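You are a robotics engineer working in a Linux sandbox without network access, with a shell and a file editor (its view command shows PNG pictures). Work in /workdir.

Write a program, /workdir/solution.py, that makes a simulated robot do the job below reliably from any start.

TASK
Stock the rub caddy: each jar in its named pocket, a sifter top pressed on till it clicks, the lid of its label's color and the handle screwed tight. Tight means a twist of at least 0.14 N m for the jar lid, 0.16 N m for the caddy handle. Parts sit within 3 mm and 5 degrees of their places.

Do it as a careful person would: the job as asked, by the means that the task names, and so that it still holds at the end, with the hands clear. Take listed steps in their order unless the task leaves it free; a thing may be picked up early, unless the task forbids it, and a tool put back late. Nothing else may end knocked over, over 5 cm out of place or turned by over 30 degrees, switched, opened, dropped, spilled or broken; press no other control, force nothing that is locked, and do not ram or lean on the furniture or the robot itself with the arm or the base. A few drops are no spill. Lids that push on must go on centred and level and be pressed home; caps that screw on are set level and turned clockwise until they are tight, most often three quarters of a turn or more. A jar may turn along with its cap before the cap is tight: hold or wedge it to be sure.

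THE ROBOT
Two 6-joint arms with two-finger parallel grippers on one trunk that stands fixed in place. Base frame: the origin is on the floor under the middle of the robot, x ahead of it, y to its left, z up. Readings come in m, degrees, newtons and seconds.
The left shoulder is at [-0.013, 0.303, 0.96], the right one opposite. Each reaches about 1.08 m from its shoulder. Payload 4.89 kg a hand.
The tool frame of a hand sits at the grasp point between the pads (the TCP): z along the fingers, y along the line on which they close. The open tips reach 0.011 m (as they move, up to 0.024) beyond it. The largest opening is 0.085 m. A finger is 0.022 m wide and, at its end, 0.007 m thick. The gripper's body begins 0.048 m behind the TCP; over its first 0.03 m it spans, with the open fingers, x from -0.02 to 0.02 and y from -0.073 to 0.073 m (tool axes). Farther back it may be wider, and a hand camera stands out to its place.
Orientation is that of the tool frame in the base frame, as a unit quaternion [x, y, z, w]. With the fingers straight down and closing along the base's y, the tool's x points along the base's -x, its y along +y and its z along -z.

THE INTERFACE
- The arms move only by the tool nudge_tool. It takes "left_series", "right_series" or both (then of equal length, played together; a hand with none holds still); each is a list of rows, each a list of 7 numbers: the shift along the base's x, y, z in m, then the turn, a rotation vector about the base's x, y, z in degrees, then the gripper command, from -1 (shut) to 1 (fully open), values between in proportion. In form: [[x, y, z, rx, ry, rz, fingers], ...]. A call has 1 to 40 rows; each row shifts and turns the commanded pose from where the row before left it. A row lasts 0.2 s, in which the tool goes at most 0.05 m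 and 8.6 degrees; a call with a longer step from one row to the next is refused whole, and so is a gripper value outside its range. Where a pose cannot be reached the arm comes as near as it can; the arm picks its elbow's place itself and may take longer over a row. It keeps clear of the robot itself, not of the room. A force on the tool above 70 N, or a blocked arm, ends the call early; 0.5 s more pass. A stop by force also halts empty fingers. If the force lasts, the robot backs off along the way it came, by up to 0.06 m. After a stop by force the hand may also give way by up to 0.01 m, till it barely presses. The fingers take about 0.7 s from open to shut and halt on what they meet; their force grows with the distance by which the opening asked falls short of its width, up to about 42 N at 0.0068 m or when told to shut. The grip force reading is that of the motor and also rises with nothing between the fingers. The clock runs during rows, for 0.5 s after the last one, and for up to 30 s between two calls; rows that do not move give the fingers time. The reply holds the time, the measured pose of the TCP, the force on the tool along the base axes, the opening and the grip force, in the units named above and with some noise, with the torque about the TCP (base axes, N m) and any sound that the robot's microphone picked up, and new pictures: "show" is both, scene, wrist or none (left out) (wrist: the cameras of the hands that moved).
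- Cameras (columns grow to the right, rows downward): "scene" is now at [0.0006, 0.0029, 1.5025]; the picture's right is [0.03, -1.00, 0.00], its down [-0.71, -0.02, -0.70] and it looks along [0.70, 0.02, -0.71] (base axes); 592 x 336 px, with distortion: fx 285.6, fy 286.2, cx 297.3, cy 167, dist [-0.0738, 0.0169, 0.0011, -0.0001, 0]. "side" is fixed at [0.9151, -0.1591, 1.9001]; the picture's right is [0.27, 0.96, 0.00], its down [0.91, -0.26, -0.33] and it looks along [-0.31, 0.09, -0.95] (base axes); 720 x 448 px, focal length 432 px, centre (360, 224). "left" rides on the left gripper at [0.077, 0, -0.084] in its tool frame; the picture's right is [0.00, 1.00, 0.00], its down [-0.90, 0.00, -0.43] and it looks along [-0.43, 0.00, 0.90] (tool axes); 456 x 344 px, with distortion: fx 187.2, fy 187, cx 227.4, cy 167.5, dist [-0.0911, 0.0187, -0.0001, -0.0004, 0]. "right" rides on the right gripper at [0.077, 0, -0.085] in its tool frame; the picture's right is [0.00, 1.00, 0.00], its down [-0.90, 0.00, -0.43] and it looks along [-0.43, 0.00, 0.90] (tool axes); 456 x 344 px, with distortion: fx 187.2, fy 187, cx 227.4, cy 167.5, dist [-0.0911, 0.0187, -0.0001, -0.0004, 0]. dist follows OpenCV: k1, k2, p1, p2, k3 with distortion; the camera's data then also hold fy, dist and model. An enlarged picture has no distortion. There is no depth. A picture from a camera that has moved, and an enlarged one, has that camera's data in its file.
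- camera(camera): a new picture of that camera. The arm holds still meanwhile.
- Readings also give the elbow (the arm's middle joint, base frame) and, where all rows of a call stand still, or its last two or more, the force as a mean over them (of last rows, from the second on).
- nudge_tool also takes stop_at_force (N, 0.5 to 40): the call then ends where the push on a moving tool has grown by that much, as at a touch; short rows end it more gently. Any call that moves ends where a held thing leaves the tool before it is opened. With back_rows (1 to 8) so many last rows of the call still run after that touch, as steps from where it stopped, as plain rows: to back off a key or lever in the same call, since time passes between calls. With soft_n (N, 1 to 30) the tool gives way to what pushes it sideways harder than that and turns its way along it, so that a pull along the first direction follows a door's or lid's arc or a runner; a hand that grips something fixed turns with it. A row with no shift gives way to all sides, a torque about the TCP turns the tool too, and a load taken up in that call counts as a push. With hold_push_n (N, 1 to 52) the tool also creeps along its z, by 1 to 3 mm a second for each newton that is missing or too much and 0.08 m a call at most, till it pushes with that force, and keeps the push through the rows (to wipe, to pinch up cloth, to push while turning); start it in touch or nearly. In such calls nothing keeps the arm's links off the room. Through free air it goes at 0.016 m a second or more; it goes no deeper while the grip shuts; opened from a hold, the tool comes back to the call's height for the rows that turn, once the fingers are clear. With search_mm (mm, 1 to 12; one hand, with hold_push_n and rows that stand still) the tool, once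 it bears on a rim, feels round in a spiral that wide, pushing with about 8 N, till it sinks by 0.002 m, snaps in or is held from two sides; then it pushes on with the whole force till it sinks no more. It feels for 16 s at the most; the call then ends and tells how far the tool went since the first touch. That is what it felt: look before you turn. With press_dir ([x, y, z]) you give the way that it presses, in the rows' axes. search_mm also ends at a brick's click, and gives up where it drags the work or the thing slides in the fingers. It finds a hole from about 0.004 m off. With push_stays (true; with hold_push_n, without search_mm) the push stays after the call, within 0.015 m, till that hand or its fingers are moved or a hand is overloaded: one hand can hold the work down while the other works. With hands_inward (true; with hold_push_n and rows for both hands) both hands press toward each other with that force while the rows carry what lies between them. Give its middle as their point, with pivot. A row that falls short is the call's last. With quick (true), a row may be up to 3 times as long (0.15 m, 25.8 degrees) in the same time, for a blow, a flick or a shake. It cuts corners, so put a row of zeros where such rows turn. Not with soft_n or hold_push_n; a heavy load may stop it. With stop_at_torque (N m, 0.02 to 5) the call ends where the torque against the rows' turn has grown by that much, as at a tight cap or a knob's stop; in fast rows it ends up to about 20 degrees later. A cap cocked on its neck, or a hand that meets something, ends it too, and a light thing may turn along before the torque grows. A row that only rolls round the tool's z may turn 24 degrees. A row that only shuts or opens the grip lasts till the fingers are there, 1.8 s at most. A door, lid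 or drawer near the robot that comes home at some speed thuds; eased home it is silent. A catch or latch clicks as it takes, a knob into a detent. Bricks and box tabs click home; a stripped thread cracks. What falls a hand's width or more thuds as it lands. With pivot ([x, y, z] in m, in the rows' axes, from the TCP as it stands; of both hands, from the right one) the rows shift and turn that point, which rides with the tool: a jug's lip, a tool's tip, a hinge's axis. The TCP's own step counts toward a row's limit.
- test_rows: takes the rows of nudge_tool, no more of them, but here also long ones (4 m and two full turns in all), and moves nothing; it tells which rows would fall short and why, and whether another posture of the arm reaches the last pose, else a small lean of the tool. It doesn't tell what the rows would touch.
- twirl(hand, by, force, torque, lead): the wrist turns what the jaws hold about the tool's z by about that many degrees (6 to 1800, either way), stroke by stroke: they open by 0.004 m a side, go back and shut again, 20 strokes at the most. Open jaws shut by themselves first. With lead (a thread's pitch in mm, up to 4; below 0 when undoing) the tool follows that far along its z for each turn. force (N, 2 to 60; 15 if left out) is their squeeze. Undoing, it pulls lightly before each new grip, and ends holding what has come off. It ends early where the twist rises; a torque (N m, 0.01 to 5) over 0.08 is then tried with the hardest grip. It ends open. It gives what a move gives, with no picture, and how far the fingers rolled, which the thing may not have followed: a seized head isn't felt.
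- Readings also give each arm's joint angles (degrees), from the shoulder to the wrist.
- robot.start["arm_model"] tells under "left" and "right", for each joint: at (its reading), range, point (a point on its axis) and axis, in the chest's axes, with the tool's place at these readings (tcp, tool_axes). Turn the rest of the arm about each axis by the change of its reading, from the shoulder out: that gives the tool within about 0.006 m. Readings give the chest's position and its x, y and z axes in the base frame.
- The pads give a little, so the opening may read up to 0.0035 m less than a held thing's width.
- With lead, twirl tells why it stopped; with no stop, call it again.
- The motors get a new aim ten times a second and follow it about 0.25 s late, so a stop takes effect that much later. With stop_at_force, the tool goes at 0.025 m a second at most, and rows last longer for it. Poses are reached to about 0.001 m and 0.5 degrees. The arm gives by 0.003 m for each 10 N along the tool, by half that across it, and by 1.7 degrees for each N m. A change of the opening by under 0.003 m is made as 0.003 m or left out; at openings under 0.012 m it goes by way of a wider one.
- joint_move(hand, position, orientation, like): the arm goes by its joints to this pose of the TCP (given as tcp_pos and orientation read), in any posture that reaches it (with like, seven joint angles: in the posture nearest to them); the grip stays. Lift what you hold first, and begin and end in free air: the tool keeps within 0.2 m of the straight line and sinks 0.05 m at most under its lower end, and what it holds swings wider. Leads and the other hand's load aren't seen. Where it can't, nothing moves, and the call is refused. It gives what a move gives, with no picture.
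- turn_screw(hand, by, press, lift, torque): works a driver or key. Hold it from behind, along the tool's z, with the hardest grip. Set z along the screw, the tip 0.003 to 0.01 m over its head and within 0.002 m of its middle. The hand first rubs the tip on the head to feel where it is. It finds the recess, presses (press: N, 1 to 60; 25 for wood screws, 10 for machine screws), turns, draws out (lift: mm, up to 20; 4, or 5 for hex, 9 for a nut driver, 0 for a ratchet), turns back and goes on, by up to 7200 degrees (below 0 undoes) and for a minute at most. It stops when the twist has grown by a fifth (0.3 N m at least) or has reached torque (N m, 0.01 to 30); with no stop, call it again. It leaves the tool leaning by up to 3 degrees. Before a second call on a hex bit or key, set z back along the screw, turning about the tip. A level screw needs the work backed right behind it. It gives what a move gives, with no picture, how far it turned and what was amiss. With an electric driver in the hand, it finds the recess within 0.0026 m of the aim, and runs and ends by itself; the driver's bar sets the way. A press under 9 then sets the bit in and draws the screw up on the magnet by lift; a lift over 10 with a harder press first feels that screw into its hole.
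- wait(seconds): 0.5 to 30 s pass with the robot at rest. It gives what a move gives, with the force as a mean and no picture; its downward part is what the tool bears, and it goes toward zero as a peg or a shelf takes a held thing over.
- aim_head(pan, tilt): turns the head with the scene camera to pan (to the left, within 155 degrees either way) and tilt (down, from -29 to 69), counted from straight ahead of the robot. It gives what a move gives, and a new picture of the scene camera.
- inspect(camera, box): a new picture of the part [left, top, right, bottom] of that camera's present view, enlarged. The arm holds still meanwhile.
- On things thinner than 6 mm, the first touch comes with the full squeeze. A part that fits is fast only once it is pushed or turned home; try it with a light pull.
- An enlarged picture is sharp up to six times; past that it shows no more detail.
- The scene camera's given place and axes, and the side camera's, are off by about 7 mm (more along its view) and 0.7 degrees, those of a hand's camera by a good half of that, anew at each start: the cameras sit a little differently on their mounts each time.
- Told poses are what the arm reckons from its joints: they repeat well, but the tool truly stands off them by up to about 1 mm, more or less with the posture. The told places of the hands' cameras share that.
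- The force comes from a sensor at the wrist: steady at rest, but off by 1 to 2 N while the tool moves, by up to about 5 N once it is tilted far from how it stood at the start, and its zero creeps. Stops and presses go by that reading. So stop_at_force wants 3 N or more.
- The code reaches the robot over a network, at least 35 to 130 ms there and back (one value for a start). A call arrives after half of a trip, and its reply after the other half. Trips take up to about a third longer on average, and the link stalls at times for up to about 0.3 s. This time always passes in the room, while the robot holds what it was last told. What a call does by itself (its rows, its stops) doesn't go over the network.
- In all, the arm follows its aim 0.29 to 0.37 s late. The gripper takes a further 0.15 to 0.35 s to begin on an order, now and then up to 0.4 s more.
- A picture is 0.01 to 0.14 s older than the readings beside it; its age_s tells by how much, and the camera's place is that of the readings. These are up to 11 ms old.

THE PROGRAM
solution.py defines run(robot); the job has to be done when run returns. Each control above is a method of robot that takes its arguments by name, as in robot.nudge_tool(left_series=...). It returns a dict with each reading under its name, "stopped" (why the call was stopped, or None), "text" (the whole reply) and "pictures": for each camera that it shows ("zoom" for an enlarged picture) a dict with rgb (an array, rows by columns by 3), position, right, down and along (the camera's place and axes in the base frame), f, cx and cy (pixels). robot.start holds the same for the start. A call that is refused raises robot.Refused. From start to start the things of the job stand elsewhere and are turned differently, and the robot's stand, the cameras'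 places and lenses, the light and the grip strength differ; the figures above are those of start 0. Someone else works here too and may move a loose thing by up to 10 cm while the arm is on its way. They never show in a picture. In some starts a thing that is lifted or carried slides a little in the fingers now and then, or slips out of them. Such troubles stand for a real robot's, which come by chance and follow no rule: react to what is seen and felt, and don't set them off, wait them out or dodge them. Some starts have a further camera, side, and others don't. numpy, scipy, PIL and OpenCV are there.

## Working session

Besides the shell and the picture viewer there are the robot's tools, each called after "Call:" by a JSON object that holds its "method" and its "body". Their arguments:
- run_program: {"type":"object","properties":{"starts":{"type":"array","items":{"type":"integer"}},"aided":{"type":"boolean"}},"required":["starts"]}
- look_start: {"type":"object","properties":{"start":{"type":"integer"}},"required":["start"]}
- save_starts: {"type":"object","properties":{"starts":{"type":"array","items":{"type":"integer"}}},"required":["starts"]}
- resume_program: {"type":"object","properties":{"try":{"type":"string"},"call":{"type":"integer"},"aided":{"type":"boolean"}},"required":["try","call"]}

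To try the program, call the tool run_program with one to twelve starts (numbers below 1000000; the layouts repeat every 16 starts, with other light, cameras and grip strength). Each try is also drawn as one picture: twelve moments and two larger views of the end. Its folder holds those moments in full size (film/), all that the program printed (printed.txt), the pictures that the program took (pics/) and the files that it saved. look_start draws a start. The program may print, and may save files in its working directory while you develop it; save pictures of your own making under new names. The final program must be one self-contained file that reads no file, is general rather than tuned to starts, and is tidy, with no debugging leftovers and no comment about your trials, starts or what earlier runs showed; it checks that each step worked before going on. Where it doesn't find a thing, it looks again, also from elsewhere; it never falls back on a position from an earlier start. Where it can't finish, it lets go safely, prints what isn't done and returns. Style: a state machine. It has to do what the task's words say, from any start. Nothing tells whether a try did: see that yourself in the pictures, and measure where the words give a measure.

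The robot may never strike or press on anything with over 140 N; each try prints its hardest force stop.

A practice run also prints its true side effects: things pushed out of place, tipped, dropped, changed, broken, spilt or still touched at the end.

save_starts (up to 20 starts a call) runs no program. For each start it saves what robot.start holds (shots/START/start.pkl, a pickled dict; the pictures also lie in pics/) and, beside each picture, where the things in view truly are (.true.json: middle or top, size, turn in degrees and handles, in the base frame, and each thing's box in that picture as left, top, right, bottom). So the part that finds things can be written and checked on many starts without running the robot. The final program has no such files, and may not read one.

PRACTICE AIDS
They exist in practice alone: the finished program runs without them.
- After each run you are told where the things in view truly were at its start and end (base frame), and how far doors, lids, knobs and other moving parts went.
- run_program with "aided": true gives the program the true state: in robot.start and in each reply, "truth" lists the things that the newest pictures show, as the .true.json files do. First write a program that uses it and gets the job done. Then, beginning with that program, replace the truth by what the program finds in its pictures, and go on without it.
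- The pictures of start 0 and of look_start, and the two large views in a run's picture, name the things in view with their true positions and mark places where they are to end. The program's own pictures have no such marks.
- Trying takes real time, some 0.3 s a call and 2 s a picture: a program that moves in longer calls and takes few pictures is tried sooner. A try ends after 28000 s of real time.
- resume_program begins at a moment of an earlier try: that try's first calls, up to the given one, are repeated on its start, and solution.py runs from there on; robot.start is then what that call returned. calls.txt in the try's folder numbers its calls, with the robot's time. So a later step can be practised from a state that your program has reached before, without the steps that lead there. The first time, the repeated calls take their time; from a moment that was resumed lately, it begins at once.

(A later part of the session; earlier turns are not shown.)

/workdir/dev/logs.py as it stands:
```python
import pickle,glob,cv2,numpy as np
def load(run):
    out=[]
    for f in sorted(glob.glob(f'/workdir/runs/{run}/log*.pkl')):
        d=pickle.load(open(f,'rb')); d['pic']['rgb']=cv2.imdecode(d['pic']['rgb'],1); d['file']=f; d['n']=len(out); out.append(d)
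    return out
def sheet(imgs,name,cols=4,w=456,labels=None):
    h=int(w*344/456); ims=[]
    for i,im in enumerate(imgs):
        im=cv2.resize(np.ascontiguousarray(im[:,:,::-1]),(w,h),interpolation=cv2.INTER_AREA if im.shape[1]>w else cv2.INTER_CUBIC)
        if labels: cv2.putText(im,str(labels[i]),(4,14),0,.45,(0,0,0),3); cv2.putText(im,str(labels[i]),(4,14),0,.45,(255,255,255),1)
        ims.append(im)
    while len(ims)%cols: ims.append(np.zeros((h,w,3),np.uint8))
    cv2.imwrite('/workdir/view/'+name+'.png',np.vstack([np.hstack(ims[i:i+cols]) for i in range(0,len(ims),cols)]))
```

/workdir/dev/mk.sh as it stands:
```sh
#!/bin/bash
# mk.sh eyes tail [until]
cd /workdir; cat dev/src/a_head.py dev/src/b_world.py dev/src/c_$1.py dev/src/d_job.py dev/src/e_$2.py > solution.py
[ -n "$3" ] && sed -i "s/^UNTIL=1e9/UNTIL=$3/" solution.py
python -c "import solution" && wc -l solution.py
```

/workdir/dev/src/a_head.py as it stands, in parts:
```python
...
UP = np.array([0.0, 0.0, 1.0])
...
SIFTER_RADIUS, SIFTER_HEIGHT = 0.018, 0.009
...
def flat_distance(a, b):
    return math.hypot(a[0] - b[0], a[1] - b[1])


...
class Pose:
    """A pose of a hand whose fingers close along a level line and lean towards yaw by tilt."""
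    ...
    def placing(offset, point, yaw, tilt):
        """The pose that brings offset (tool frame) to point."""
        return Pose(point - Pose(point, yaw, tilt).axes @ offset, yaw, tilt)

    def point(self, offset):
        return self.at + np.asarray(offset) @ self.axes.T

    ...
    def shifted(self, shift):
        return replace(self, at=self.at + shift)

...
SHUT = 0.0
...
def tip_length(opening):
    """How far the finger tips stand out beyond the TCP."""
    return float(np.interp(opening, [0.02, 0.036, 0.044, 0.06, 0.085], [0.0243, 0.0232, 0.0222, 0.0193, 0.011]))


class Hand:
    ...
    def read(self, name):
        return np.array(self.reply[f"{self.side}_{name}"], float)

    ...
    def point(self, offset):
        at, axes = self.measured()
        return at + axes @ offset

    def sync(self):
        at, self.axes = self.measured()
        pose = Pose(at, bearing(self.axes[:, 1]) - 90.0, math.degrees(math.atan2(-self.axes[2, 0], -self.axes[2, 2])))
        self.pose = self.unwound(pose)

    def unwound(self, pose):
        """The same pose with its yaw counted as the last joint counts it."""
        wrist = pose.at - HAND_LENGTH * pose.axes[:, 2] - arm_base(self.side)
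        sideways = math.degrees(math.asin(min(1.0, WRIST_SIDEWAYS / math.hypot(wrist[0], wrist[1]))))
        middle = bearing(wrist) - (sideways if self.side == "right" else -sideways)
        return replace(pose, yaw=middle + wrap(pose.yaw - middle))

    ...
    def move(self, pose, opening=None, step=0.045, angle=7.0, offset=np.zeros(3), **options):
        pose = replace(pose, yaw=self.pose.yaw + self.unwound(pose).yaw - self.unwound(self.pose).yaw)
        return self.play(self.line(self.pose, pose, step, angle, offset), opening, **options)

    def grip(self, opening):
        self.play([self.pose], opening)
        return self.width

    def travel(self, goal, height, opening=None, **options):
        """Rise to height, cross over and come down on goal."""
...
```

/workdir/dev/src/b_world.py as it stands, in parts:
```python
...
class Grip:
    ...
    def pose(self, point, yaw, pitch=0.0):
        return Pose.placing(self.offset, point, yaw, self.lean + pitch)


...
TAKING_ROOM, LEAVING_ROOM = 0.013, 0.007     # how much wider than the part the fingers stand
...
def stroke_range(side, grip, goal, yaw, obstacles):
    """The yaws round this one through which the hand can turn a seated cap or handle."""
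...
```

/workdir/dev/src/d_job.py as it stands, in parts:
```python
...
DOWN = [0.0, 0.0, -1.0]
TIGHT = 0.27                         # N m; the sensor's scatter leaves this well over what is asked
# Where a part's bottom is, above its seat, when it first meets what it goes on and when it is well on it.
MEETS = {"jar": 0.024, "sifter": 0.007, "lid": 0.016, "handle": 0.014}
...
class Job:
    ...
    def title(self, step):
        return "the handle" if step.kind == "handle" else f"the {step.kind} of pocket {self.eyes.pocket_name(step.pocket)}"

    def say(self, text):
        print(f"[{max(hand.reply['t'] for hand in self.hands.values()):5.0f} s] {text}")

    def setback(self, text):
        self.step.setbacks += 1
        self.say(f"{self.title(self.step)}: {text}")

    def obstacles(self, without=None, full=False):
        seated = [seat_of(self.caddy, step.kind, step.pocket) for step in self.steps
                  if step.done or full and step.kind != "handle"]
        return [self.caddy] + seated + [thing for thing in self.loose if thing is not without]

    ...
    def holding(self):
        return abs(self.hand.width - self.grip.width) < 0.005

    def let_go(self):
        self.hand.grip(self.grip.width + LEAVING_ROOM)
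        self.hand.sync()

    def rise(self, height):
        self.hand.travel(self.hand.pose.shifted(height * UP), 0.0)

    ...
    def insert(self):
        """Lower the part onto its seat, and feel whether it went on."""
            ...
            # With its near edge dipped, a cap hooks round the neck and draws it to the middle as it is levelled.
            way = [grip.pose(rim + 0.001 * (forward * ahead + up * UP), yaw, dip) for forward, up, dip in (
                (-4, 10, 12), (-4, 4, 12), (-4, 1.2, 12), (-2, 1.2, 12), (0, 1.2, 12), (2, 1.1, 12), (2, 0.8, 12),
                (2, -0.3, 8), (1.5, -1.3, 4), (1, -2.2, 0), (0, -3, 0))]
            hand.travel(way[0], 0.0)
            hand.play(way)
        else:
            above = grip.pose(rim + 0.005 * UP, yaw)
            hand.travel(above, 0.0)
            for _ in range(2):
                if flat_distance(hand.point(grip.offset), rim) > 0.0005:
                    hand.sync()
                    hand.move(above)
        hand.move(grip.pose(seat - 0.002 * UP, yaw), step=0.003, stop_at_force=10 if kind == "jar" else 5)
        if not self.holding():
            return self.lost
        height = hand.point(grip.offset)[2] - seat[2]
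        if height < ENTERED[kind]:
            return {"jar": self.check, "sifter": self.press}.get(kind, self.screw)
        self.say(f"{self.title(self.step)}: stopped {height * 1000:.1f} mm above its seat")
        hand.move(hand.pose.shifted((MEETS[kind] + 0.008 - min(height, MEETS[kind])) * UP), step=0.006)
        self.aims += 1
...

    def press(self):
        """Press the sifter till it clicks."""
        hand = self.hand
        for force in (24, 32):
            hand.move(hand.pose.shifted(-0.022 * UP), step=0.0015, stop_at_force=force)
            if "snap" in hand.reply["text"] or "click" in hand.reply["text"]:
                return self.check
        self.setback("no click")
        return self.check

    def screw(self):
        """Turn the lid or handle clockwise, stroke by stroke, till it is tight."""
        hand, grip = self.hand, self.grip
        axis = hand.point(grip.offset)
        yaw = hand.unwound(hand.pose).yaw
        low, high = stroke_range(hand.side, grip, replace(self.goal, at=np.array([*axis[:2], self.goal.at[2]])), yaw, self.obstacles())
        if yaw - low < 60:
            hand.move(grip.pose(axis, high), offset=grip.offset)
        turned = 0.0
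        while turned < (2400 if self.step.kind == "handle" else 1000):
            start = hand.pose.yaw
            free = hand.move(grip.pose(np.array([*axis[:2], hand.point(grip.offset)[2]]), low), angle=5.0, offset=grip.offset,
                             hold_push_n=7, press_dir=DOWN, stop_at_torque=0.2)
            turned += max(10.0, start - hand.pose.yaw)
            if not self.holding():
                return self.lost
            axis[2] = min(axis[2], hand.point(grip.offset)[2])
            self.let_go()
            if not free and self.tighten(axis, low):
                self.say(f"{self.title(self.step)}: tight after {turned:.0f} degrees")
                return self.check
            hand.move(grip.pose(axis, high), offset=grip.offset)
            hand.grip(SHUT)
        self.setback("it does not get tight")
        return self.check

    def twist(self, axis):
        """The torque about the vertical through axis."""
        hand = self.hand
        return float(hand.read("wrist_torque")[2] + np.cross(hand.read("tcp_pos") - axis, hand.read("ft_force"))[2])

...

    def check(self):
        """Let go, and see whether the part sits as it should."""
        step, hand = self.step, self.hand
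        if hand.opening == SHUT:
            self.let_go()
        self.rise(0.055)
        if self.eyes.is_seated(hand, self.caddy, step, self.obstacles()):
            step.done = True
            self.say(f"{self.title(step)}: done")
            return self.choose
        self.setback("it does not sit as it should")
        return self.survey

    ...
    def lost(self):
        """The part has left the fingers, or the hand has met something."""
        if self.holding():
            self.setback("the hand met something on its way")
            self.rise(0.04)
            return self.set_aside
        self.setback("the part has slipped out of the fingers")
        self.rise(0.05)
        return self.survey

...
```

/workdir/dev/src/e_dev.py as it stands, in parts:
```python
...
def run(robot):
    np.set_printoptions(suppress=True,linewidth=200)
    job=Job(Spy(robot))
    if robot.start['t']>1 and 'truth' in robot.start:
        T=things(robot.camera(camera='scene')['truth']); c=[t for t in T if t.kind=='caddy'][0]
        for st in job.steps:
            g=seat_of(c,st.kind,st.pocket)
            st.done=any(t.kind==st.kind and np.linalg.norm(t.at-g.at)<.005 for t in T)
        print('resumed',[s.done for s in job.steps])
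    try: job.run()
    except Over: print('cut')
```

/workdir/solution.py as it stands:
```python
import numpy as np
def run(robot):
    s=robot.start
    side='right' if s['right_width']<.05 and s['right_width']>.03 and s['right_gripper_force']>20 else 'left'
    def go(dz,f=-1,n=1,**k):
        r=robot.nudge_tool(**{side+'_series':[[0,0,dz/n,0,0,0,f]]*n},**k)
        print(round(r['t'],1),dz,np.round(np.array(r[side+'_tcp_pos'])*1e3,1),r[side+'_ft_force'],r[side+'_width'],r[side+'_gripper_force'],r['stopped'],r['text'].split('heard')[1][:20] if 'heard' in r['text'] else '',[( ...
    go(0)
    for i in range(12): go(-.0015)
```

```bash
cd /workdir; python - <<'E'
p='/workdir/dev/src/d_job.py'
s=open(p).read()
a=s.index('    def press(self):'); b=s.index('    def check(self):')
s=s[:a]+'''    def press(self):
        """Press the held sifter till it clicks, for as long as the pads do not slide on it."""
        hand = self.hand
        height, depth, clicked = hand.read("tcp_pos")[2], 0.0, False
        for push in [0.008] + [0.002] * 9:
            hand.move(hand.pose.shifted(-push * UP), step=0.002)
            depth += push
            sunk, clicked = height - hand.read("tcp_pos")[2], hand.heard_click()
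            if clicked or sunk > 0.003:
                break
        hand.move(hand.pose.shifted((depth - sunk) * UP), step=0.005)
        self.let_go()
        return self.check if clicked else self.press_on_top

    def press_on_top(self):
        """Press the sifter home with the shut finger tips."""
        hand = self.hand
        self.rise(0.03)
        hand.grip(SHUT)
        tips = np.array([math.copysign(0.011, hand.pose.tilt) * (abs(hand.pose.tilt) > 5), 0.0, tip_length(SHUT)])
        on_top = Pose.placing(tips, self.goal.point([0.0, 0.0, SIFTER_HEIGHT]), hand.pose.yaw, hand.pose.tilt)
        hand.reach(on_top.shifted(0.006 * UP))
        hand.move(on_top.shifted(-0.03 * UP), step=0.002, stop_at_force=28)
        if not hand.heard_click():
            self.say(f"{self.title(self.step)}: pressed hard, but no click was heard")
        return self.check

    def screw(self):
        """Turn the lid or handle clockwise, stroke by stroke, till it is tight."""
        hand, turned = self.hand, 0.0
        seat = replace(self.goal, at=np.array([*hand.point(self.grip.offset)[:2], self.goal.at[2]]))
        while turned < MOST_TURNING[self.step.kind]:
            yaw = hand.unwound(hand.pose).yaw
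            low, high = stroke_range(hand.side, self.grip, seat, yaw, self.obstacles())
            if yaw - low < 25:
                self.let_go()
                self.grip = self.plan.grip
                hand.reach(self.grip.pose(seat.at + 0.002 * UP, high), offset=self.grip.offset)
                hand.grip(SHUT)
                yaw = hand.unwound(hand.pose).yaw
            if not self.holding():
                return self.lost
            if self.turn_to(seat, low + 8, angle=5.0, hold_push_n=PUSH, press_dir=DOWN, stop_at_torque=0.2):
                hand.move(hand.pose.shifted(0.8 * PUSH / STIFFNESS * UP))
            elif self.tighten(seat):
                self.say(f"{self.title(self.step)}: tight after {turned + yaw - hand.unwound(hand.pose).yaw:.0f} degrees")
                return self.check
            turned += max(10.0, yaw - hand.unwound(hand.pose).yaw)
        self.setback("it does not get tight")
        return self.check

    def turn_to(self, seat, yaw, **options):
        """Turn the held part about its axis, at the height that it has."""
        foot = np.array([*seat.at[:2], self.hand.point(self.grip.offset)[2]])
        return self.hand.move(self.grip.pose(foot, yaw), offset=self.grip.offset, **options)

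    def twist(self, seat):
        """The torque about the seat's axis."""
        hand = self.hand
        return float(hand.read("wrist_torque")[2] + np.cross(hand.read("tcp_pos") - seat.at, hand.read("ft_force"))[2])

    def tighten(self, seat):
        """Turn on in small steps. True, with the part let go, if the twist proves it tight."""
        hand = self.hand
        yaw, idle = hand.pose.yaw, self.twist(seat)
        for count in range(1, 11):
            self.turn_to(seat, yaw - 2.0 * count)
            twist = self.twist(seat)
            if twist - idle > TIGHT + 0.04:
                self.let_go()
                self.say(f"   twist {twist - idle:.2f} / {twist - self.twist(seat):.2f}")
                if twist - self.twist(seat) > TIGHT - 0.02:
                    return True
                hand.grip(SHUT)
                return False
            if count >= 4 and twist - idle < 0.07:
                break
        return False

'''+s[b:]
s=s.replace('''TIGHT = 0.27                         # N m; the sensor's scatter leaves this well over what is asked
''','''TIGHT = 0.26                         # N m; the sensor's scatter leaves this well over what is asked
PUSH = 7.0                           # N, down on a lid or the handle while it is turned
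STIFFNESS = 1500.0                   # N/m, of the arm under such a push
MOST_TURNING = {"lid": 1000.0, "handle": 2400.0}
''')
s=s.replace('''        self.hand.grip(self.grip.width + LEAVING_ROOM)
        self.hand.sync()
''','''        for room in (LEAVING_ROOM, TAKING_ROOM, 2 * TAKING_ROOM):
            if abs(self.hand.grip(self.grip.width + room) - self.hand.opening) < 0.003 and self.hand.read("gripper_force") < 8:
                break
        self.hand.sync()
''')
s=s.replace('''            hand.travel(above, 0.0)
            for _ in range(2):
                if flat_distance(hand.point(grip.offset), rim) > 0.0005:
                    hand.sync()
                    hand.move(above)
''','''            hand.reach(above, offset=grip.offset, within=0.0005)
''')
s=s.replace('''        if hand.opening == SHUT:
            self.let_go()
        self.rise(0.055)''','''        if self.holding():
            self.let_go()
        self.rise(0.055)''')
open(p,'w').write(s)
p='/workdir/dev/src/a_head.py'
s=open(p).read()
s=s.replace('''    def grip(self, opening):
''','''    def reach(self, pose, offset=np.zeros(3), within=0.001):
        """Move to pose, and make up for what the reading says is amiss."""
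        for _ in range(3):
            if not self.move(pose, offset=offset) or np.linalg.norm(self.point(offset) - pose.point(offset)) < within:
                break
            self.sync()

    def heard_click(self):
        return any(sound in self.reply["text"] for sound in ("snap", "click"))

    def grip(self, opening):
''')
open(p,'w').write(s)
E
grep -n "def holding" -A2 dev/src/d_job.py; dev/mk.sh truth dev
```

```text
108:    def holding(self):
109-        return abs(self.hand.width - self.grip.width) < 0.005
110-
1101 solution.py
```

```bash
cd /workdir; python - <<'E'
p='/workdir/dev/src/e_dev.py'
s=open(p).read()
s=s.replace("""    try: job.run()
    except Over: print('cut')
""","""    import contextlib
    with open('out.txt','w',buffering=1) as f, contextlib.redirect_stdout(f):
        try: job.run()
        except Over: print('[cut]')
    for l in open('out.txt'):
        if l.startswith('[') and not l.rstrip().endswith(': done') and 'twist' not in l and 'tight after' not in l: print(l.rstrip()[:150])
""")
open(p,'w').write(s)
E
dev/mk.sh truth dev
```

```text
1105 solution.py
```

Call:
{"method": "run_program", "body": {"starts": [1,2,7,9,12,15], "aided": true}}

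```text
start 1: the program ran to its end; ended at 744 s after 503 calls; force stops 0; side effects: none; picture: runs/020_start1/film.png
truly, at the start (base frame, m): rub caddy middle [0.585, 0.588, 0.935], turned -45.0 degrees; beef rub jar middle [0.532, 0.368, 0.958], turned -104.0 degrees; pork rub jar middle [0.378, 0.71, 0.958], turned 42.0 degrees; chicken rub jar middle [0.737, 0.209, 0.958], turned 0.0 degrees; lamb rub jar middle [0.219, 0.675, 0.958], turned -95.0 degrees; sifter top middle [0.476, 0.534, 0.914], turned 104.0 degrees; jar lid middle [0.726, 0.597, 0.92], turned -139.0 degrees; sifter top middle [0.751, 0.436, 0.914], turned -109.0 degrees; jar lid middle [0.393, 0.555, 0.92], turned 86.0 degrees; sifter top middle [0.411, 0.634, 0.914], turned -32.0 degrees; jar lid middle [0.573, 0.439, 0.92], turned 0.0 degrees; sifter top middle [0.714, 0.323, 0.914], turned -148.0 degrees; jar lid middle [0.311, 0.525, 0.92], turned 35.0 degrees; caddy handle middle [0.418, 0.391, 0.92], turned -32.0 degrees
truly, at the end (base frame, m): rub caddy middle [0.586, 0.591, 0.935], turned -46.0 degrees; beef rub jar middle [0.497, 0.693, 0.97], turned -48.0 degrees; pork rub jar middle [0.551, 0.638, 0.97], turned 42.0 degrees; chicken rub jar middle [0.631, 0.554, 0.97], turned 42.0 degrees; lamb rub jar middle [0.685, 0.499, 0.97], turned -48.0 degrees; sifter top middle [0.497, 0.693, 1.017], turned 133.0 degrees; jar lid middle [0.497, 0.693, 1.015], turned -174.0 degrees; sifter top middle [0.685, 0.499, 1.017], turned -63.0 degrees; jar lid middle [0.551, 0.638, 1.015], turned 14.0 degrees; sifter top middle [0.631, 0.554, 1.017], turned -27.0 degrees; jar lid middle [0.631, 0.554, 1.015], turned -38.0 degrees; sifter top middle [0.551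, 0.638, 1.017], turned -93.0 degrees; jar lid middle [0.685, 0.499, 1.015], turned -37.0 degrees; caddy handle middle [0.418, 0.392, 0.92], turned -32.0 degrees
truly, parts that move: cutlery drawer slides from 0 (shut) to 425 (open) mm: 0 at the start, 0 to 0 on the way, 0 at the end; head of the pepper mill turns from 0 (shut) to 3600 (open) degrees: 0 at the start, 0 to 0 on the way, 0 at the end; corner drawer slides from 0 (shut) to 425 (open) mm: 0 at the start, 0 to 0 on the way, 0 at the end; dial turns from 0 (shut) to 355 (open) degrees: 0 at the start, 0 to 0 on the way, 0 at the end
[   45 s] the jar of pocket BEEF: stopped 19.8 mm above its seat
[   52 s] the jar of pocket BEEF: stopped 17.2 mm above its seat
[  349 s] the lid of pocket CHICKEN: the part is not where it was
[  612 s] the handle: the fingers met something on the way down
[  632 s] the handle: the fingers met something on the way down
[  652 s] the handle: the fingers met something on the way down
[  671 s] the handle: the fingers met something on the way down
[  691 s] the handle: the fingers met something on the way down
[  711 s] the handle: the fingers met something on the way down
[  730 s] the handle: the fingers met something on the way down
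[  744 s] not done: the handle

start 2: the program ran to its end; ended at 693 s after 439 calls; force stops 0; side effects: none; picture: runs/020_start2/film.png
truly, at the start (base frame, m): rub caddy middle [0.841, -0.05, 0.935], turned -90.0 degrees; beef rub jar middle [0.727, -0.184, 0.958], turned -34.0 degrees; pork rub jar middle [0.644, -0.023, 0.958], turned -166.0 degrees; chicken rub jar middle [0.662, -0.262, 0.958], turned -118.0 degrees; lamb rub jar middle [0.614, 0.097, 0.958], turned 164.0 degrees; sifter top middle [0.688, 0.119, 0.914], turned -106.0 degrees; jar lid middle [0.744, -0.259, 0.92], turned 162.0 degrees; sifter top middle [0.608, 0.174, 0.914], turned -23.0 degrees; jar lid middle [0.807, 0.233, 0.92], turned 31.0 degrees; sifter top middle [0.946, -0.081, 0.914], turned 83.0 degrees; jar lid middle [0.601, -0.185, 0.92], turned -87.0 degrees; sifter top middle [0.889, -0.32, 0.914], turned 132.0 degrees; jar lid middle [0.723, -0.05, 0.92], turned -13.0 degrees; caddy handle middle [0.773, 0.109, 0.925], turned 86.0 degrees; head of the pepper mill middle [0.84, -0.63, 1.053], turned to 0.0 degrees (shut 0.0, open 3600.0)
truly, at the end (base frame, m): rub caddy middle [0.841, -0.05, 0.935], turned -90.0 degrees; beef rub jar middle [0.848, 0.085, 0.97], turned -2.0 degrees; pork rub jar middle [0.848, 0.008, 0.97], turned 178.0 degrees; chicken rub jar middle [0.848, -0.108, 0.97], turned -93.0 degrees; lamb rub jar middle [0.848, -0.185, 0.97], turned 88.0 degrees; sifter top middle [0.848, -0.108, 1.017], turned -144.0 degrees; jar lid middle [0.848, 0.085, 1.015], turned 122.0 degrees; sifter top middle [0.848, 0.008, 1.017], turned -1.0 degrees; jar lid middle [0.848, 0.008, 1.015], turned -50.0 degrees; sifter top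 middle [0.848, -0.185, 1.017], turned 133.0 degrees; jar lid middle [0.848, -0.108, 1.015], turned 158.0 degrees; sifter top middle [0.848, 0.085, 1.017], turned 117.0 degrees; jar lid middle [0.848, -0.185, 1.015], turned -132.0 degrees; caddy handle middle [0.773, 0.109, 0.925], turned 86.0 degrees
truly, parts that move: head of the pepper mill turns from 0 (shut) to 3600 (open) degrees: 0 at the start, 0 to 0 on the way, 0 at the end; corner drawer slides from 0 (shut) to 425 (open) mm: 0 at the start, 0 to 0 on the way, 0 at the end; cutlery drawer slides from 0 (shut) to 425 (open) mm: 0 at the start, 0 to 0 on the way, 0 at the end; dial turns from 0 (shut) to 355 (open) degrees: 0 at the start, 0 to 0 on the way, 0 at the end
[  244 s] the sifter of pocket LAMB: the part is not where it was
[  635 s] the handle: the hands cannot get at it
[  655 s] the handle: the hands cannot get at it
[  672 s] the handle: the hands cannot get at it
[  692 s] not done: the handle

start 7: the program ran to its end; ended at 844 s after 491 calls; force stops 0; side effects: none; picture: runs/020_start7/film.png
truly, at the start (base frame, m): rub caddy middle [0.7, -0.508, 0.935], turned -138.0 degrees; beef rub jar middle [0.278, -0.649, 0.958], turned -43.0 degrees; pork rub jar middle [0.666, -0.379, 0.958], turned 121.0 degrees; chicken rub jar middle [0.535, -0.732, 0.958], turned 72.0 degrees; lamb rub jar middle [0.677, -0.205, 0.958], turned 80.0 degrees; sifter top middle [0.483, -0.399, 0.914], turned -47.0 degrees; jar lid middle [0.355, -0.542, 0.92], turned -25.0 degrees; sifter top middle [0.746, -0.32, 0.914], turned 147.0 degrees; jar lid middle [0.605, -0.313, 0.92], turned 58.0 degrees; sifter top middle [0.567, -0.248, 0.915], turned -145.0 degrees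; jar lid middle [0.448, -0.453, 0.92], turned 48.0 degrees; sifter top middle [0.579, -0.46, 0.914], turned -123.0 degrees; jar lid middle [0.402, -0.769, 0.92], turned 172.0 degrees; caddy handle middle [0.488, -0.543, 0.925], turned -132.0 degrees
truly, at the end (base frame, m): rub caddy middle [0.701, -0.509, 0.935], turned -138.0 degrees; beef rub jar middle [0.806, -0.424, 0.97], turned -51.0 degrees; pork rub jar middle [0.749, -0.475, 0.97], turned 39.0 degrees; chicken rub jar middle [0.662, -0.553, 0.97], turned 39.0 degrees; lamb rub jar middle [0.605, -0.604, 0.97], turned 40.0 degrees; sifter top middle [0.605, -0.604, 1.017], turned -109.0 degrees; jar lid middle [0.806, -0.424, 1.015], turned -87.0 degrees; sifter top middle [0.806, -0.424, 1.017], turned 84.0 degrees; jar lid middle [0.749, -0.475, 1.015], turned -94.0 degrees; sifter top middle [0.662, -0.553, 1.017], turned 143.0 degrees; jar lid middle [0.662, -0.553, 1.015], turned -93.0 degrees; sifter top middle [0.749, -0.475, 1.017], turned -173.0 degrees; jar lid middle [0.605, -0.604, 1.015], turned 79.0 degrees; caddy handle middle [0.705, -0.514, 1.013], turned 131.0 degrees
truly, parts that move: cutlery drawer slides from 0 (shut) to 425 (open) mm: 0 at the start, 0 to 0 on the way, 0 at the end; dial turns from 0 (shut) to 355 (open) degrees: 0 at the start, 0 to 0 on the way, 0 at the end; corner drawer slides from 0 (shut) to 425 (open) mm: 0 at the start, 0 to 0 on the way, 0 at the end; head of the pepper mill turns from 0 (shut) to 3600 (open) degrees: 0 at the start, 0 to 0 on the way, 0 at the end
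[  844 s] the caddy is stocked

start 9: the program ran to its end; ended at 793 s after 562 calls; force stops 0; side effects: none; picture: runs/020_start9/film.png
truly, at the start (base frame, m): rub caddy middle [0.673, 0.619, 0.935], turned 133.0 degrees; beef rub jar middle [0.647, 0.45, 0.958], turned -108.0 degrees; pork rub jar middle [0.456, 0.642, 0.958], turned -61.0 degrees; chicken rub jar middle [0.502, 0.575, 0.958], turned 23.0 degrees; lamb rub jar middle [0.24, 0.702, 0.958], turned 36.0 degrees; sifter top middle [0.373, 0.713, 0.914], turned -117.0 degrees; jar lid middle [0.604, 0.325, 0.92], turned 82.0 degrees; sifter top middle [0.448, 0.465, 0.914], turned -52.0 degrees; jar lid middle [0.337, 0.587, 0.92], turned 120.0 degrees; sifter top middle [0.725, 0.258, 0.914], turned 71.0 degrees; jar lid middle [0.563, 0.415, 0.92], turned -93.0 degrees; sifter top middle [0.865, 0.458, 0.914], turned -68.0 degrees; jar lid middle [0.421, 0.545, 0.92], turned -40.0 degrees; caddy handle middle [0.549, 0.51, 0.925], turned -175.0 degrees
truly, at the end (base frame, m): rub caddy middle [0.674, 0.62, 0.935], turned 133.0 degrees; beef rub jar middle [0.761, 0.517, 0.97], turned -49.0 degrees; pork rub jar middle [0.709, 0.573, 0.97], turned -49.0 degrees; chicken rub jar middle [0.629, 0.658, 0.97], turned 41.0 degrees; lamb rub jar middle [0.329, 0.687, 0.939], turned 79.0 degrees; sifter top middle [0.373, 0.713, 0.914], turned -117.0 degrees; jar lid middle [0.761, 0.517, 1.015], turned 45.0 degrees; sifter top middle [0.709, 0.573, 1.017], turned -24.0 degrees; jar lid middle [0.709, 0.573, 1.015], turned -14.0 degrees; sifter top middle [0.761, 0.517, 1.017], turned 124.0 degrees; jar lid middle [0.629, 0.658, 1.015], turned -142.0 degrees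; sifter top middle [0.629, 0.658, 1.017], turned -34.0 degrees; jar lid middle [0.421, 0.545, 0.92], turned -40.0 degrees; caddy handle middle [0.58, 0.512, 0.924], turned -125.0 degrees
truly, parts that move: cutlery drawer slides from 0 (shut) to 425 (open) mm: 0 at the start, 0 to 0 on the way, 0 at the end; head of the pepper mill turns from 0 (shut) to 3600 (open) degrees: 0 at the start, 0 to 0 on the way, 0 at the end; corner drawer slides from 0 (shut) to 425 (open) mm: 0 at the start, 0 to 0 on the way, 0 at the end; dial turns from 0 (shut) to 355 (open) degrees: 0 at the start, 0 to 0 on the way, 0 at the end
[  114 s] the jar of pocket LAMB: the part has slipped out of the fingers
[  133 s] the jar of pocket LAMB: the fingers met something on the way down
[  153 s] the jar of pocket LAMB: the fingers met something on the way down
[  174 s] the jar of pocket LAMB: the fingers met something on the way down
[  194 s] the jar of pocket LAMB: the fingers met something on the way down
[  215 s] the jar of pocket LAMB: the fingers met something on the way down
[  235 s] the jar of pocket LAMB: the fingers met something on the way down
[  632 s] the handle: stopped 14.5 mm above its seat
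[  639 s] the handle: stopped 14.6 mm above its seat
[  646 s] the handle: stopped 14.6 mm above its seat
[  653 s] the handle: stopped 14.3 mm above its seat
[  659 s] the handle: stopped 13.5 mm above its seat
[  665 s] the handle: stopped 14.2 mm above its seat
[  670 s] the handle: stopped 14.1 mm above its seat
[  676 s] the handle: stopped 14.2 mm above its seat
[  683 s] the handle: stopped 14.1 mm above its seat
[  691 s] the handle: stopped 14.1 mm above its seat
[  692 s] the handle: it does not go on
[  723 s] the handle: the fingers met something on the way down
[  742 s] the handle: the fingers met something on the way down
[  760 s] the handle: the fingers met something on the way down
[  779 s] the handle: the fingers met something on the way down
[  793 s] not done: the jar of pocket LAMB, the sifter of pocket LAMB, the lid of pocket LAMB, the handle

start 12: the program ran to its end; ended at 957 s after 619 calls; force stops 0; side effects: none; picture: runs/020_start12/film.png
truly, at the start (base frame, m): rub caddy middle [0.921, -0.149, 0.935], turned 89.0 degrees; beef rub jar middle [0.783, -0.509, 0.958], turned -96.0 degrees; pork rub jar middle [0.786, -0.114, 0.958], turned -142.0 degrees; chicken rub jar middle [0.67, -0.238, 0.958], turned -164.0 degrees; lamb rub jar middle [0.74, 0.098, 0.958], turned -163.0 degrees; sifter top middle [0.769, -0.2, 0.914], turned 34.0 degrees; jar lid middle [0.599, -0.172, 0.92], turned 97.0 degrees; sifter top middle [0.709, -0.139, 0.914], turned 8.0 degrees; jar lid middle [0.622, 0.009, 0.92], turned 11.0 degrees; sifter top middle [0.843, -0.379, 0.914], turned 77.0 degrees; jar lid middle [0.792, -0.273, 0.92], turned -74.0 degrees; sifter top middle [0.809, 0.015, 0.914], turned 173.0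 degrees; jar lid middle [0.607, -0.063, 0.92], turned -111.0 degrees; caddy handle middle [0.677, -0.411, 0.925], turned 118.0 degrees
truly, at the end (base frame, m): rub caddy middle [0.92, -0.149, 0.935], turned 89.0 degrees; beef rub jar middle [0.91, -0.284, 0.97], turned -94.0 degrees; pork rub jar middle [0.912, -0.207, 0.97], turned 177.0 degrees; chicken rub jar middle [0.915, -0.091, 0.97], turned 176.0 degrees; lamb rub jar middle [0.917, -0.014, 0.97], turned 176.0 degrees; sifter top middle [0.915, -0.091, 1.017], turned 9.0 degrees; jar lid middle [0.91, -0.284, 1.015], turned -17.0 degrees; sifter top middle [0.91, -0.284, 1.017], turned -19.0 degrees; jar lid middle [0.912, -0.207, 1.015], turned -118.0 degrees; sifter top middle [0.912, -0.207, 1.017], turned 72.0 degrees; jar lid middle [0.915, -0.091, 1.015], turned -179.0 degrees; sifter top middle [0.917, -0.014, 1.017], turned -167.0 degrees; jar lid middle [0.917, -0.014, 1.015], turned 122.0 degrees; caddy handle middle [0.913, -0.149, 1.013], turned -170.0 degrees
truly, parts that move: dial turns from 0 (shut) to 355 (open) degrees: 0 at the start, 0 to 0 on the way, 0 at the end; corner drawer slides from 0 (shut) to 425 (open) mm: 0 at the start, 0 to 0 on the way, 0 at the end; head of the pepper mill turns from 0 (shut) to 3600 (open) degrees: 0 at the start, 0 to 0 on the way, 0 at the end; cutlery drawer slides from 0 (shut) to 425 (open) mm: 0 at the start, 0 to 0 on the way, 0 at the end
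[  956 s] the caddy is stocked

start 15: the program ran to its end; ended at 881 s after 539 calls; force stops 0; side effects: none; picture: runs/020_start15/film.png
truly, at the start (base frame, m): rub caddy middle [0.933, -0.048, 0.935], turned -76.0 degrees; beef rub jar middle [0.787, -0.229, 0.958], turned -155.0 degrees; pork rub jar middle [0.632, 0.226, 0.958], turned 139.0 degrees; chicken rub jar middle [0.794, -0.343, 0.958], turned 62.0 degrees; lamb rub jar middle [0.759, 0.042, 0.958], turned -136.0 degrees; sifter top middle [0.76, -0.05, 0.914], turned 122.0 degrees; jar lid middle [0.643, -0.049, 0.92], turned 124.0 degrees; sifter top middle [0.678, -0.288, 0.914], turned -74.0 degrees; jar lid middle [0.668, 0.111, 0.92], turned -79.0 degrees; sifter top middle [0.746, 0.123, 0.914], turned -109.0 degrees; jar lid middle [0.779, -0.474, 0.92], turned 140.0 degrees; sifter top middle [0.901, -0.364, 0.914], turned 44.0 degrees; jar lid middle [0.735, -0.118, 0.92], turned -89.0 degrees; caddy handle middle [0.62, -0.188, 0.919], turned -81.0 degrees
truly, at the end (base frame, m): rub caddy middle [0.932, -0.048, 0.935], turned -77.0 degrees; beef rub jar middle [0.908, 0.085, 0.97], turned -79.0 degrees; pork rub jar middle [0.926, 0.01, 0.97], turned 101.0 degrees; chicken rub jar middle [0.953, -0.103, 0.97], turned 101.0 degrees; lamb rub jar middle [0.97, -0.178, 0.97], turned -169.0 degrees; sifter top middle [0.97, -0.178, 1.017], turned 109.0 degrees; jar lid middle [0.908, 0.085, 1.015], turned 69.0 degrees; sifter top middle [0.926, 0.01, 1.017], turned -64.0 degrees; jar lid middle [0.926, 0.01, 1.015], turned 165.0 degrees; sifter top middle [0.953, -0.103, 1.017], turned -135.0 degrees; jar lid middle [0.953, -0.103, 1.015], turned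 60.0 degrees; sifter top middle [0.908, 0.085, 1.017], turned 56.0 degrees; jar lid middle [0.97, -0.178, 1.015], turned 168.0 degrees; caddy handle middle [0.62, -0.188, 0.919], turned -81.0 degrees
truly, parts that move: cutlery drawer slides from 0 (shut) to 425 (open) mm: 0 at the start, 0 to 0 on the way, 0 at the end; corner drawer slides from 0 (shut) to 425 (open) mm: 0 at the start, 0 to 0 on the way, 0 at the end; head of the pepper mill turns from 0 (shut) to 3600 (open) degrees: 0 at the start, 0 to 0 on the way, 0 at the end; dial turns from 0 (shut) to 355 (open) degrees: 0 at the start, 0 to 0 on the way, 0 at the end
[  654 s] the handle: the fingers closed to 0 mm
[  688 s] the handle: the fingers closed to 0 mm
[  723 s] the handle: the fingers closed to 0 mm
[  756 s] the handle: the fingers closed to 0 mm
[  790 s] the handle: the fingers closed to 0 mm
[  824 s] the handle: the fingers closed to 0 mm
[  858 s] the handle: the fingers closed to 0 mm
[  881 s] not done: the handle
```

```bash
cd /workdir; python -c "
import sys; sys.path.insert(0,'dev')
from logs import *
ims=[];lab=[]
for run in ('020_start1','020_start15'):
    L=load(run); S=[d for d in L if d.get('kind')=='handle' and d['tag'] in('part','part_full')][:2]
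    ims+=[d['pic']['rgb'] for d in S]; lab+=[(run[4:],d['n'],d['tag']) for d in S]
    print([t for t in S[0]['reply']['truth'] if 'handle' in t['name']], S[0]['at'],S[0]['yaw'],S[0]['pitch'])
L=load('020_start9'); S=[d for d in L if d.get('kind')=='jar' and d['tag'] in('part','part_full') and d['colour']=='green'][2:4]
S+=[d for d in L if d.get('kind')=='handle' and d['tag'] in('grip','seat','grip_full')][:3]
ims+=[d['pic']['rgb'] for d in S]; lab+=[(9,d['n'],d['tag']) for d in S]
L=load('020_start1'); S=[d for d in L if d.get('kind')=='jar' and d['tag'] in('grip','seat','grip_full')][:3]
ims+=[d['pic']['rgb'] for d in S]; lab+=[(1,d['n'],d['tag']) for d in S]
sheet(ims,'a',labels=lab,w=380)
"; head -12 runs/020_start1/out.txt | cut -c1-150; grep -n "in hand handle" runs/020_start9/out.txt | head -3; grep -E "fetch|carry|lost" runs/020_start9/trace.txt | sed -n 14,24p | cut -c1-200
```

```text
[{'name': 'caddy handle', 'centre': [0.418, 0.391, 0.92], 'size': [0.03, 0.03, 0.133], 'yaw': -32.0, 'tilt': 84, 'foot_top_z': [0.895, 0.944]}] [0.4743952  0.35576037 0.92      ] -32.0 90.0
[{'name': 'caddy handle', 'centre': [0.62, -0.188, 0.919], 'size': [0.03, 0.03, 0.133], 'yaw': -81.0, 'tilt': 96, 'foot_top_z': [0.893, 0.944]}] [ 0.63040289 -0.25368127  0.919     ] -81.0 90.0
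found 13
      in hand jar [ 0.8  0.7 -7.4] tilt 5
[   45 s] the jar of pocket BEEF: stopped 19.8 mm above its seat
      in hand jar [-0.6 -0.6 -0.1] tilt 6
[   52 s] the jar of pocket BEEF: stopped 17.2 mm above its seat
      in hand jar [ 0.2 -0.2 -0.2] tilt 5
      caddy [0.587 0.591 0.91 ] -46.0 [([0.498, 0.692, 0.97], [0.922, 1.019], 0)]
[   64 s] the jar of pocket BEEF: done
      in hand jar [-0.3  0.3 -0.3] tilt 0
      caddy [0.586 0.591 0.91 ] -46.0 [([0.632, 0.555, 0.97], [0.922, 1.019], 0)]
[   90 s] the jar of pocket CHICKEN: done
      in hand jar [ 0.2  0.5 -0.4] tilt 0
49:      in hand handle [ 0.2 -0.4  0.2] tilt 90
50:      in hand handle [ 3.2  2.2 -1.3] tilt 4
52:      in hand handle [-0.7  0.3 -0.4] tilt 4
  62   77.9 l fetch                  p [ 647.2  450.3 1044.4] yaw  -18.4 tilt  20.0 F [ 0.7 -1.   0.4] T [0.18 0.13 0.05] w 57.3 g 0  
  65   79.3 l fetch                  p [ 647.3  450.6 1034. ] yaw  -18.3 tilt  20.0 F [ 0.4 -1.3  0.6] T [0.21 0.11 0.05] w 57.3 g 0  
  66   82.2 l fetch                  p [647.1 450.  985.9] yaw  -17.9 tilt  19.7 F [ 0.  -1.3  0.6] T [0.21 0.06 0.05] w 57.3 g 0  
  67   84.0 l fetch                  p [647.1 450.  985.9] yaw  -18.0 tilt  19.7 F [ 0.  -1.4  1. ] T [0.25 0.09 0.06] w 43.9 g 37  
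  68   88.6 l carry<aim              p [ 759.9  515.6 1036.1] yaw   42.8 tilt  20.0 F [-0.4 -0.2 -1. ] T [ 0.    0.02 -0.02] w 43.9 g 37  
  81  104.3 l fetch                  p [ 240.   701.8 1110.4] yaw   36.1 tilt   0.1 F [ 0.2 -0.2  0.6] T [0.05 0.02 0.  ] w 57.3 g 0  
  83  105.8 l fetch                  p [ 239.5  701.5 1044.3] yaw   36.1 tilt   0.2 F [ 0.  -0.8  1.7] T [0.13 0.   0.02] w 57.3 g 0  
  86  107.3 l fetch                  p [ 239.6  701.8 1034. ] yaw   36.1 tilt   0.2 F [-0.4 -0.3  0.8] T [ 0.05 -0.06  0.  ] w 57.3 g 0  
  87  110.1 l fetch                  p [239.9 702.1 986.2] yaw   36.1 tilt   0.2 F [-0.2 -0.4  0.5] T [ 0.06 -0.03  0.02] w 57.3 g 0  
  88  112.0 l fetch                  p [239.9 702.  986.1] yaw   35.6 tilt  -0.3 F [-0.2  0.4  0.9] T [-0.03 -0.02  0.01] w 43.9 g 37  
  89  113.8 l carry<aim              p [ 244.6  701.7 1126.3] yaw   36.2 tilt  -0.1 F [ 0.2 -0.3  0.5] T [ 0.04  0.03 -0.01] w 14.5 g 1 stopped in row 6 (left hand): the held thing left  
```

View /workdir/view/a.png

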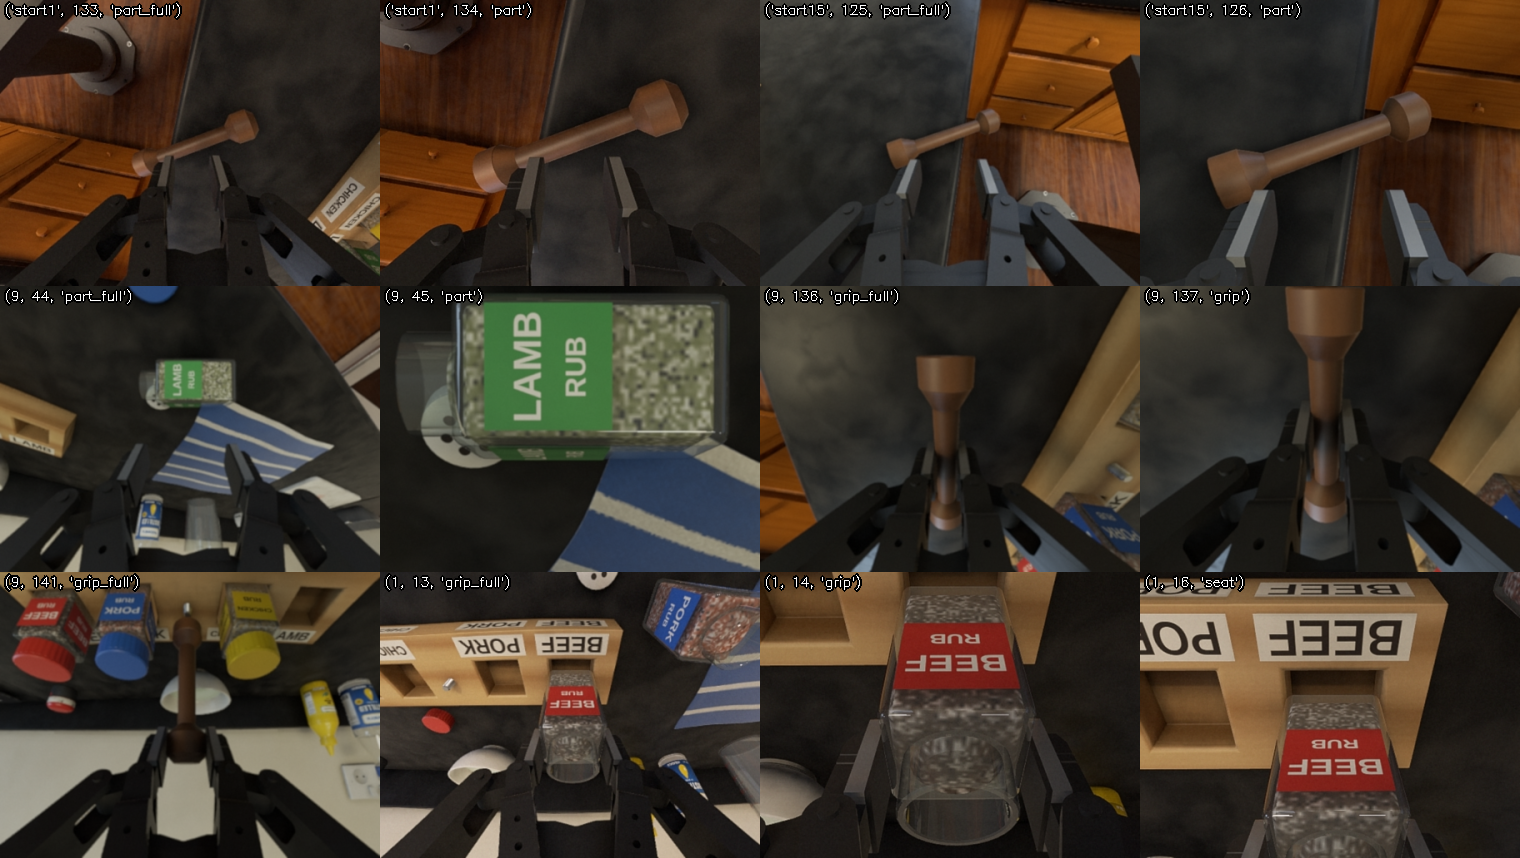

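```bash
cd /workdir; python -c "
import sys; sys.path.insert(0,'dev')
from logs import *
import pickle
ims=[];lab=[]
for run in ('020_start1','020_start7','020_start9','020_start15'):
    for n in (0,1,5,7):
        d=pickle.load(open(f'runs/{run}/log{n:03d}.pkl','rb')); ims.append(cv2.imdecode(d['pic']['rgb'],1)); lab.append((run[4:],d['tag']))
sheet(ims,'a',labels=lab,w=400)
print({k:v for k,v in d['pic'].items() if k!='rgb'})
d=pickle.load(open(f'runs/{run}/log002.pkl','rb'));print({k:v for k,v in d['pic'].items() if k!='rgb'})
"
```

```text
{'position': array([ 0.738 , -0.3439,  1.2944]), 'right': array([-0.2418,  0.9703,  0.0011]), 'down': array([0.8764, 0.2179, 0.4294]), 'along': array([ 0.4165,  0.1048, -0.9031]), 'f': 187.2, 'cx': 227.4, 'cy': 167.5, 'fy': 187.0, 'dist': array([-0.0911,  0.0187, -0.0001, -0.0004,  0.    ]), 'model': 'radial', 'age_s': 0.035}
{'position': array([ 0.7717, -0.0741,  1.1904]), 'right': array([0.3599, 0.933 , 0.0018]), 'down': array([ 0.7612, -0.2948,  0.5776]), 'along': array([ 0.5395, -0.2065, -0.8163]), 'f': 374.0, 'cx': 228.5, 'cy': 54.7, 'age_s': 0.034}
```

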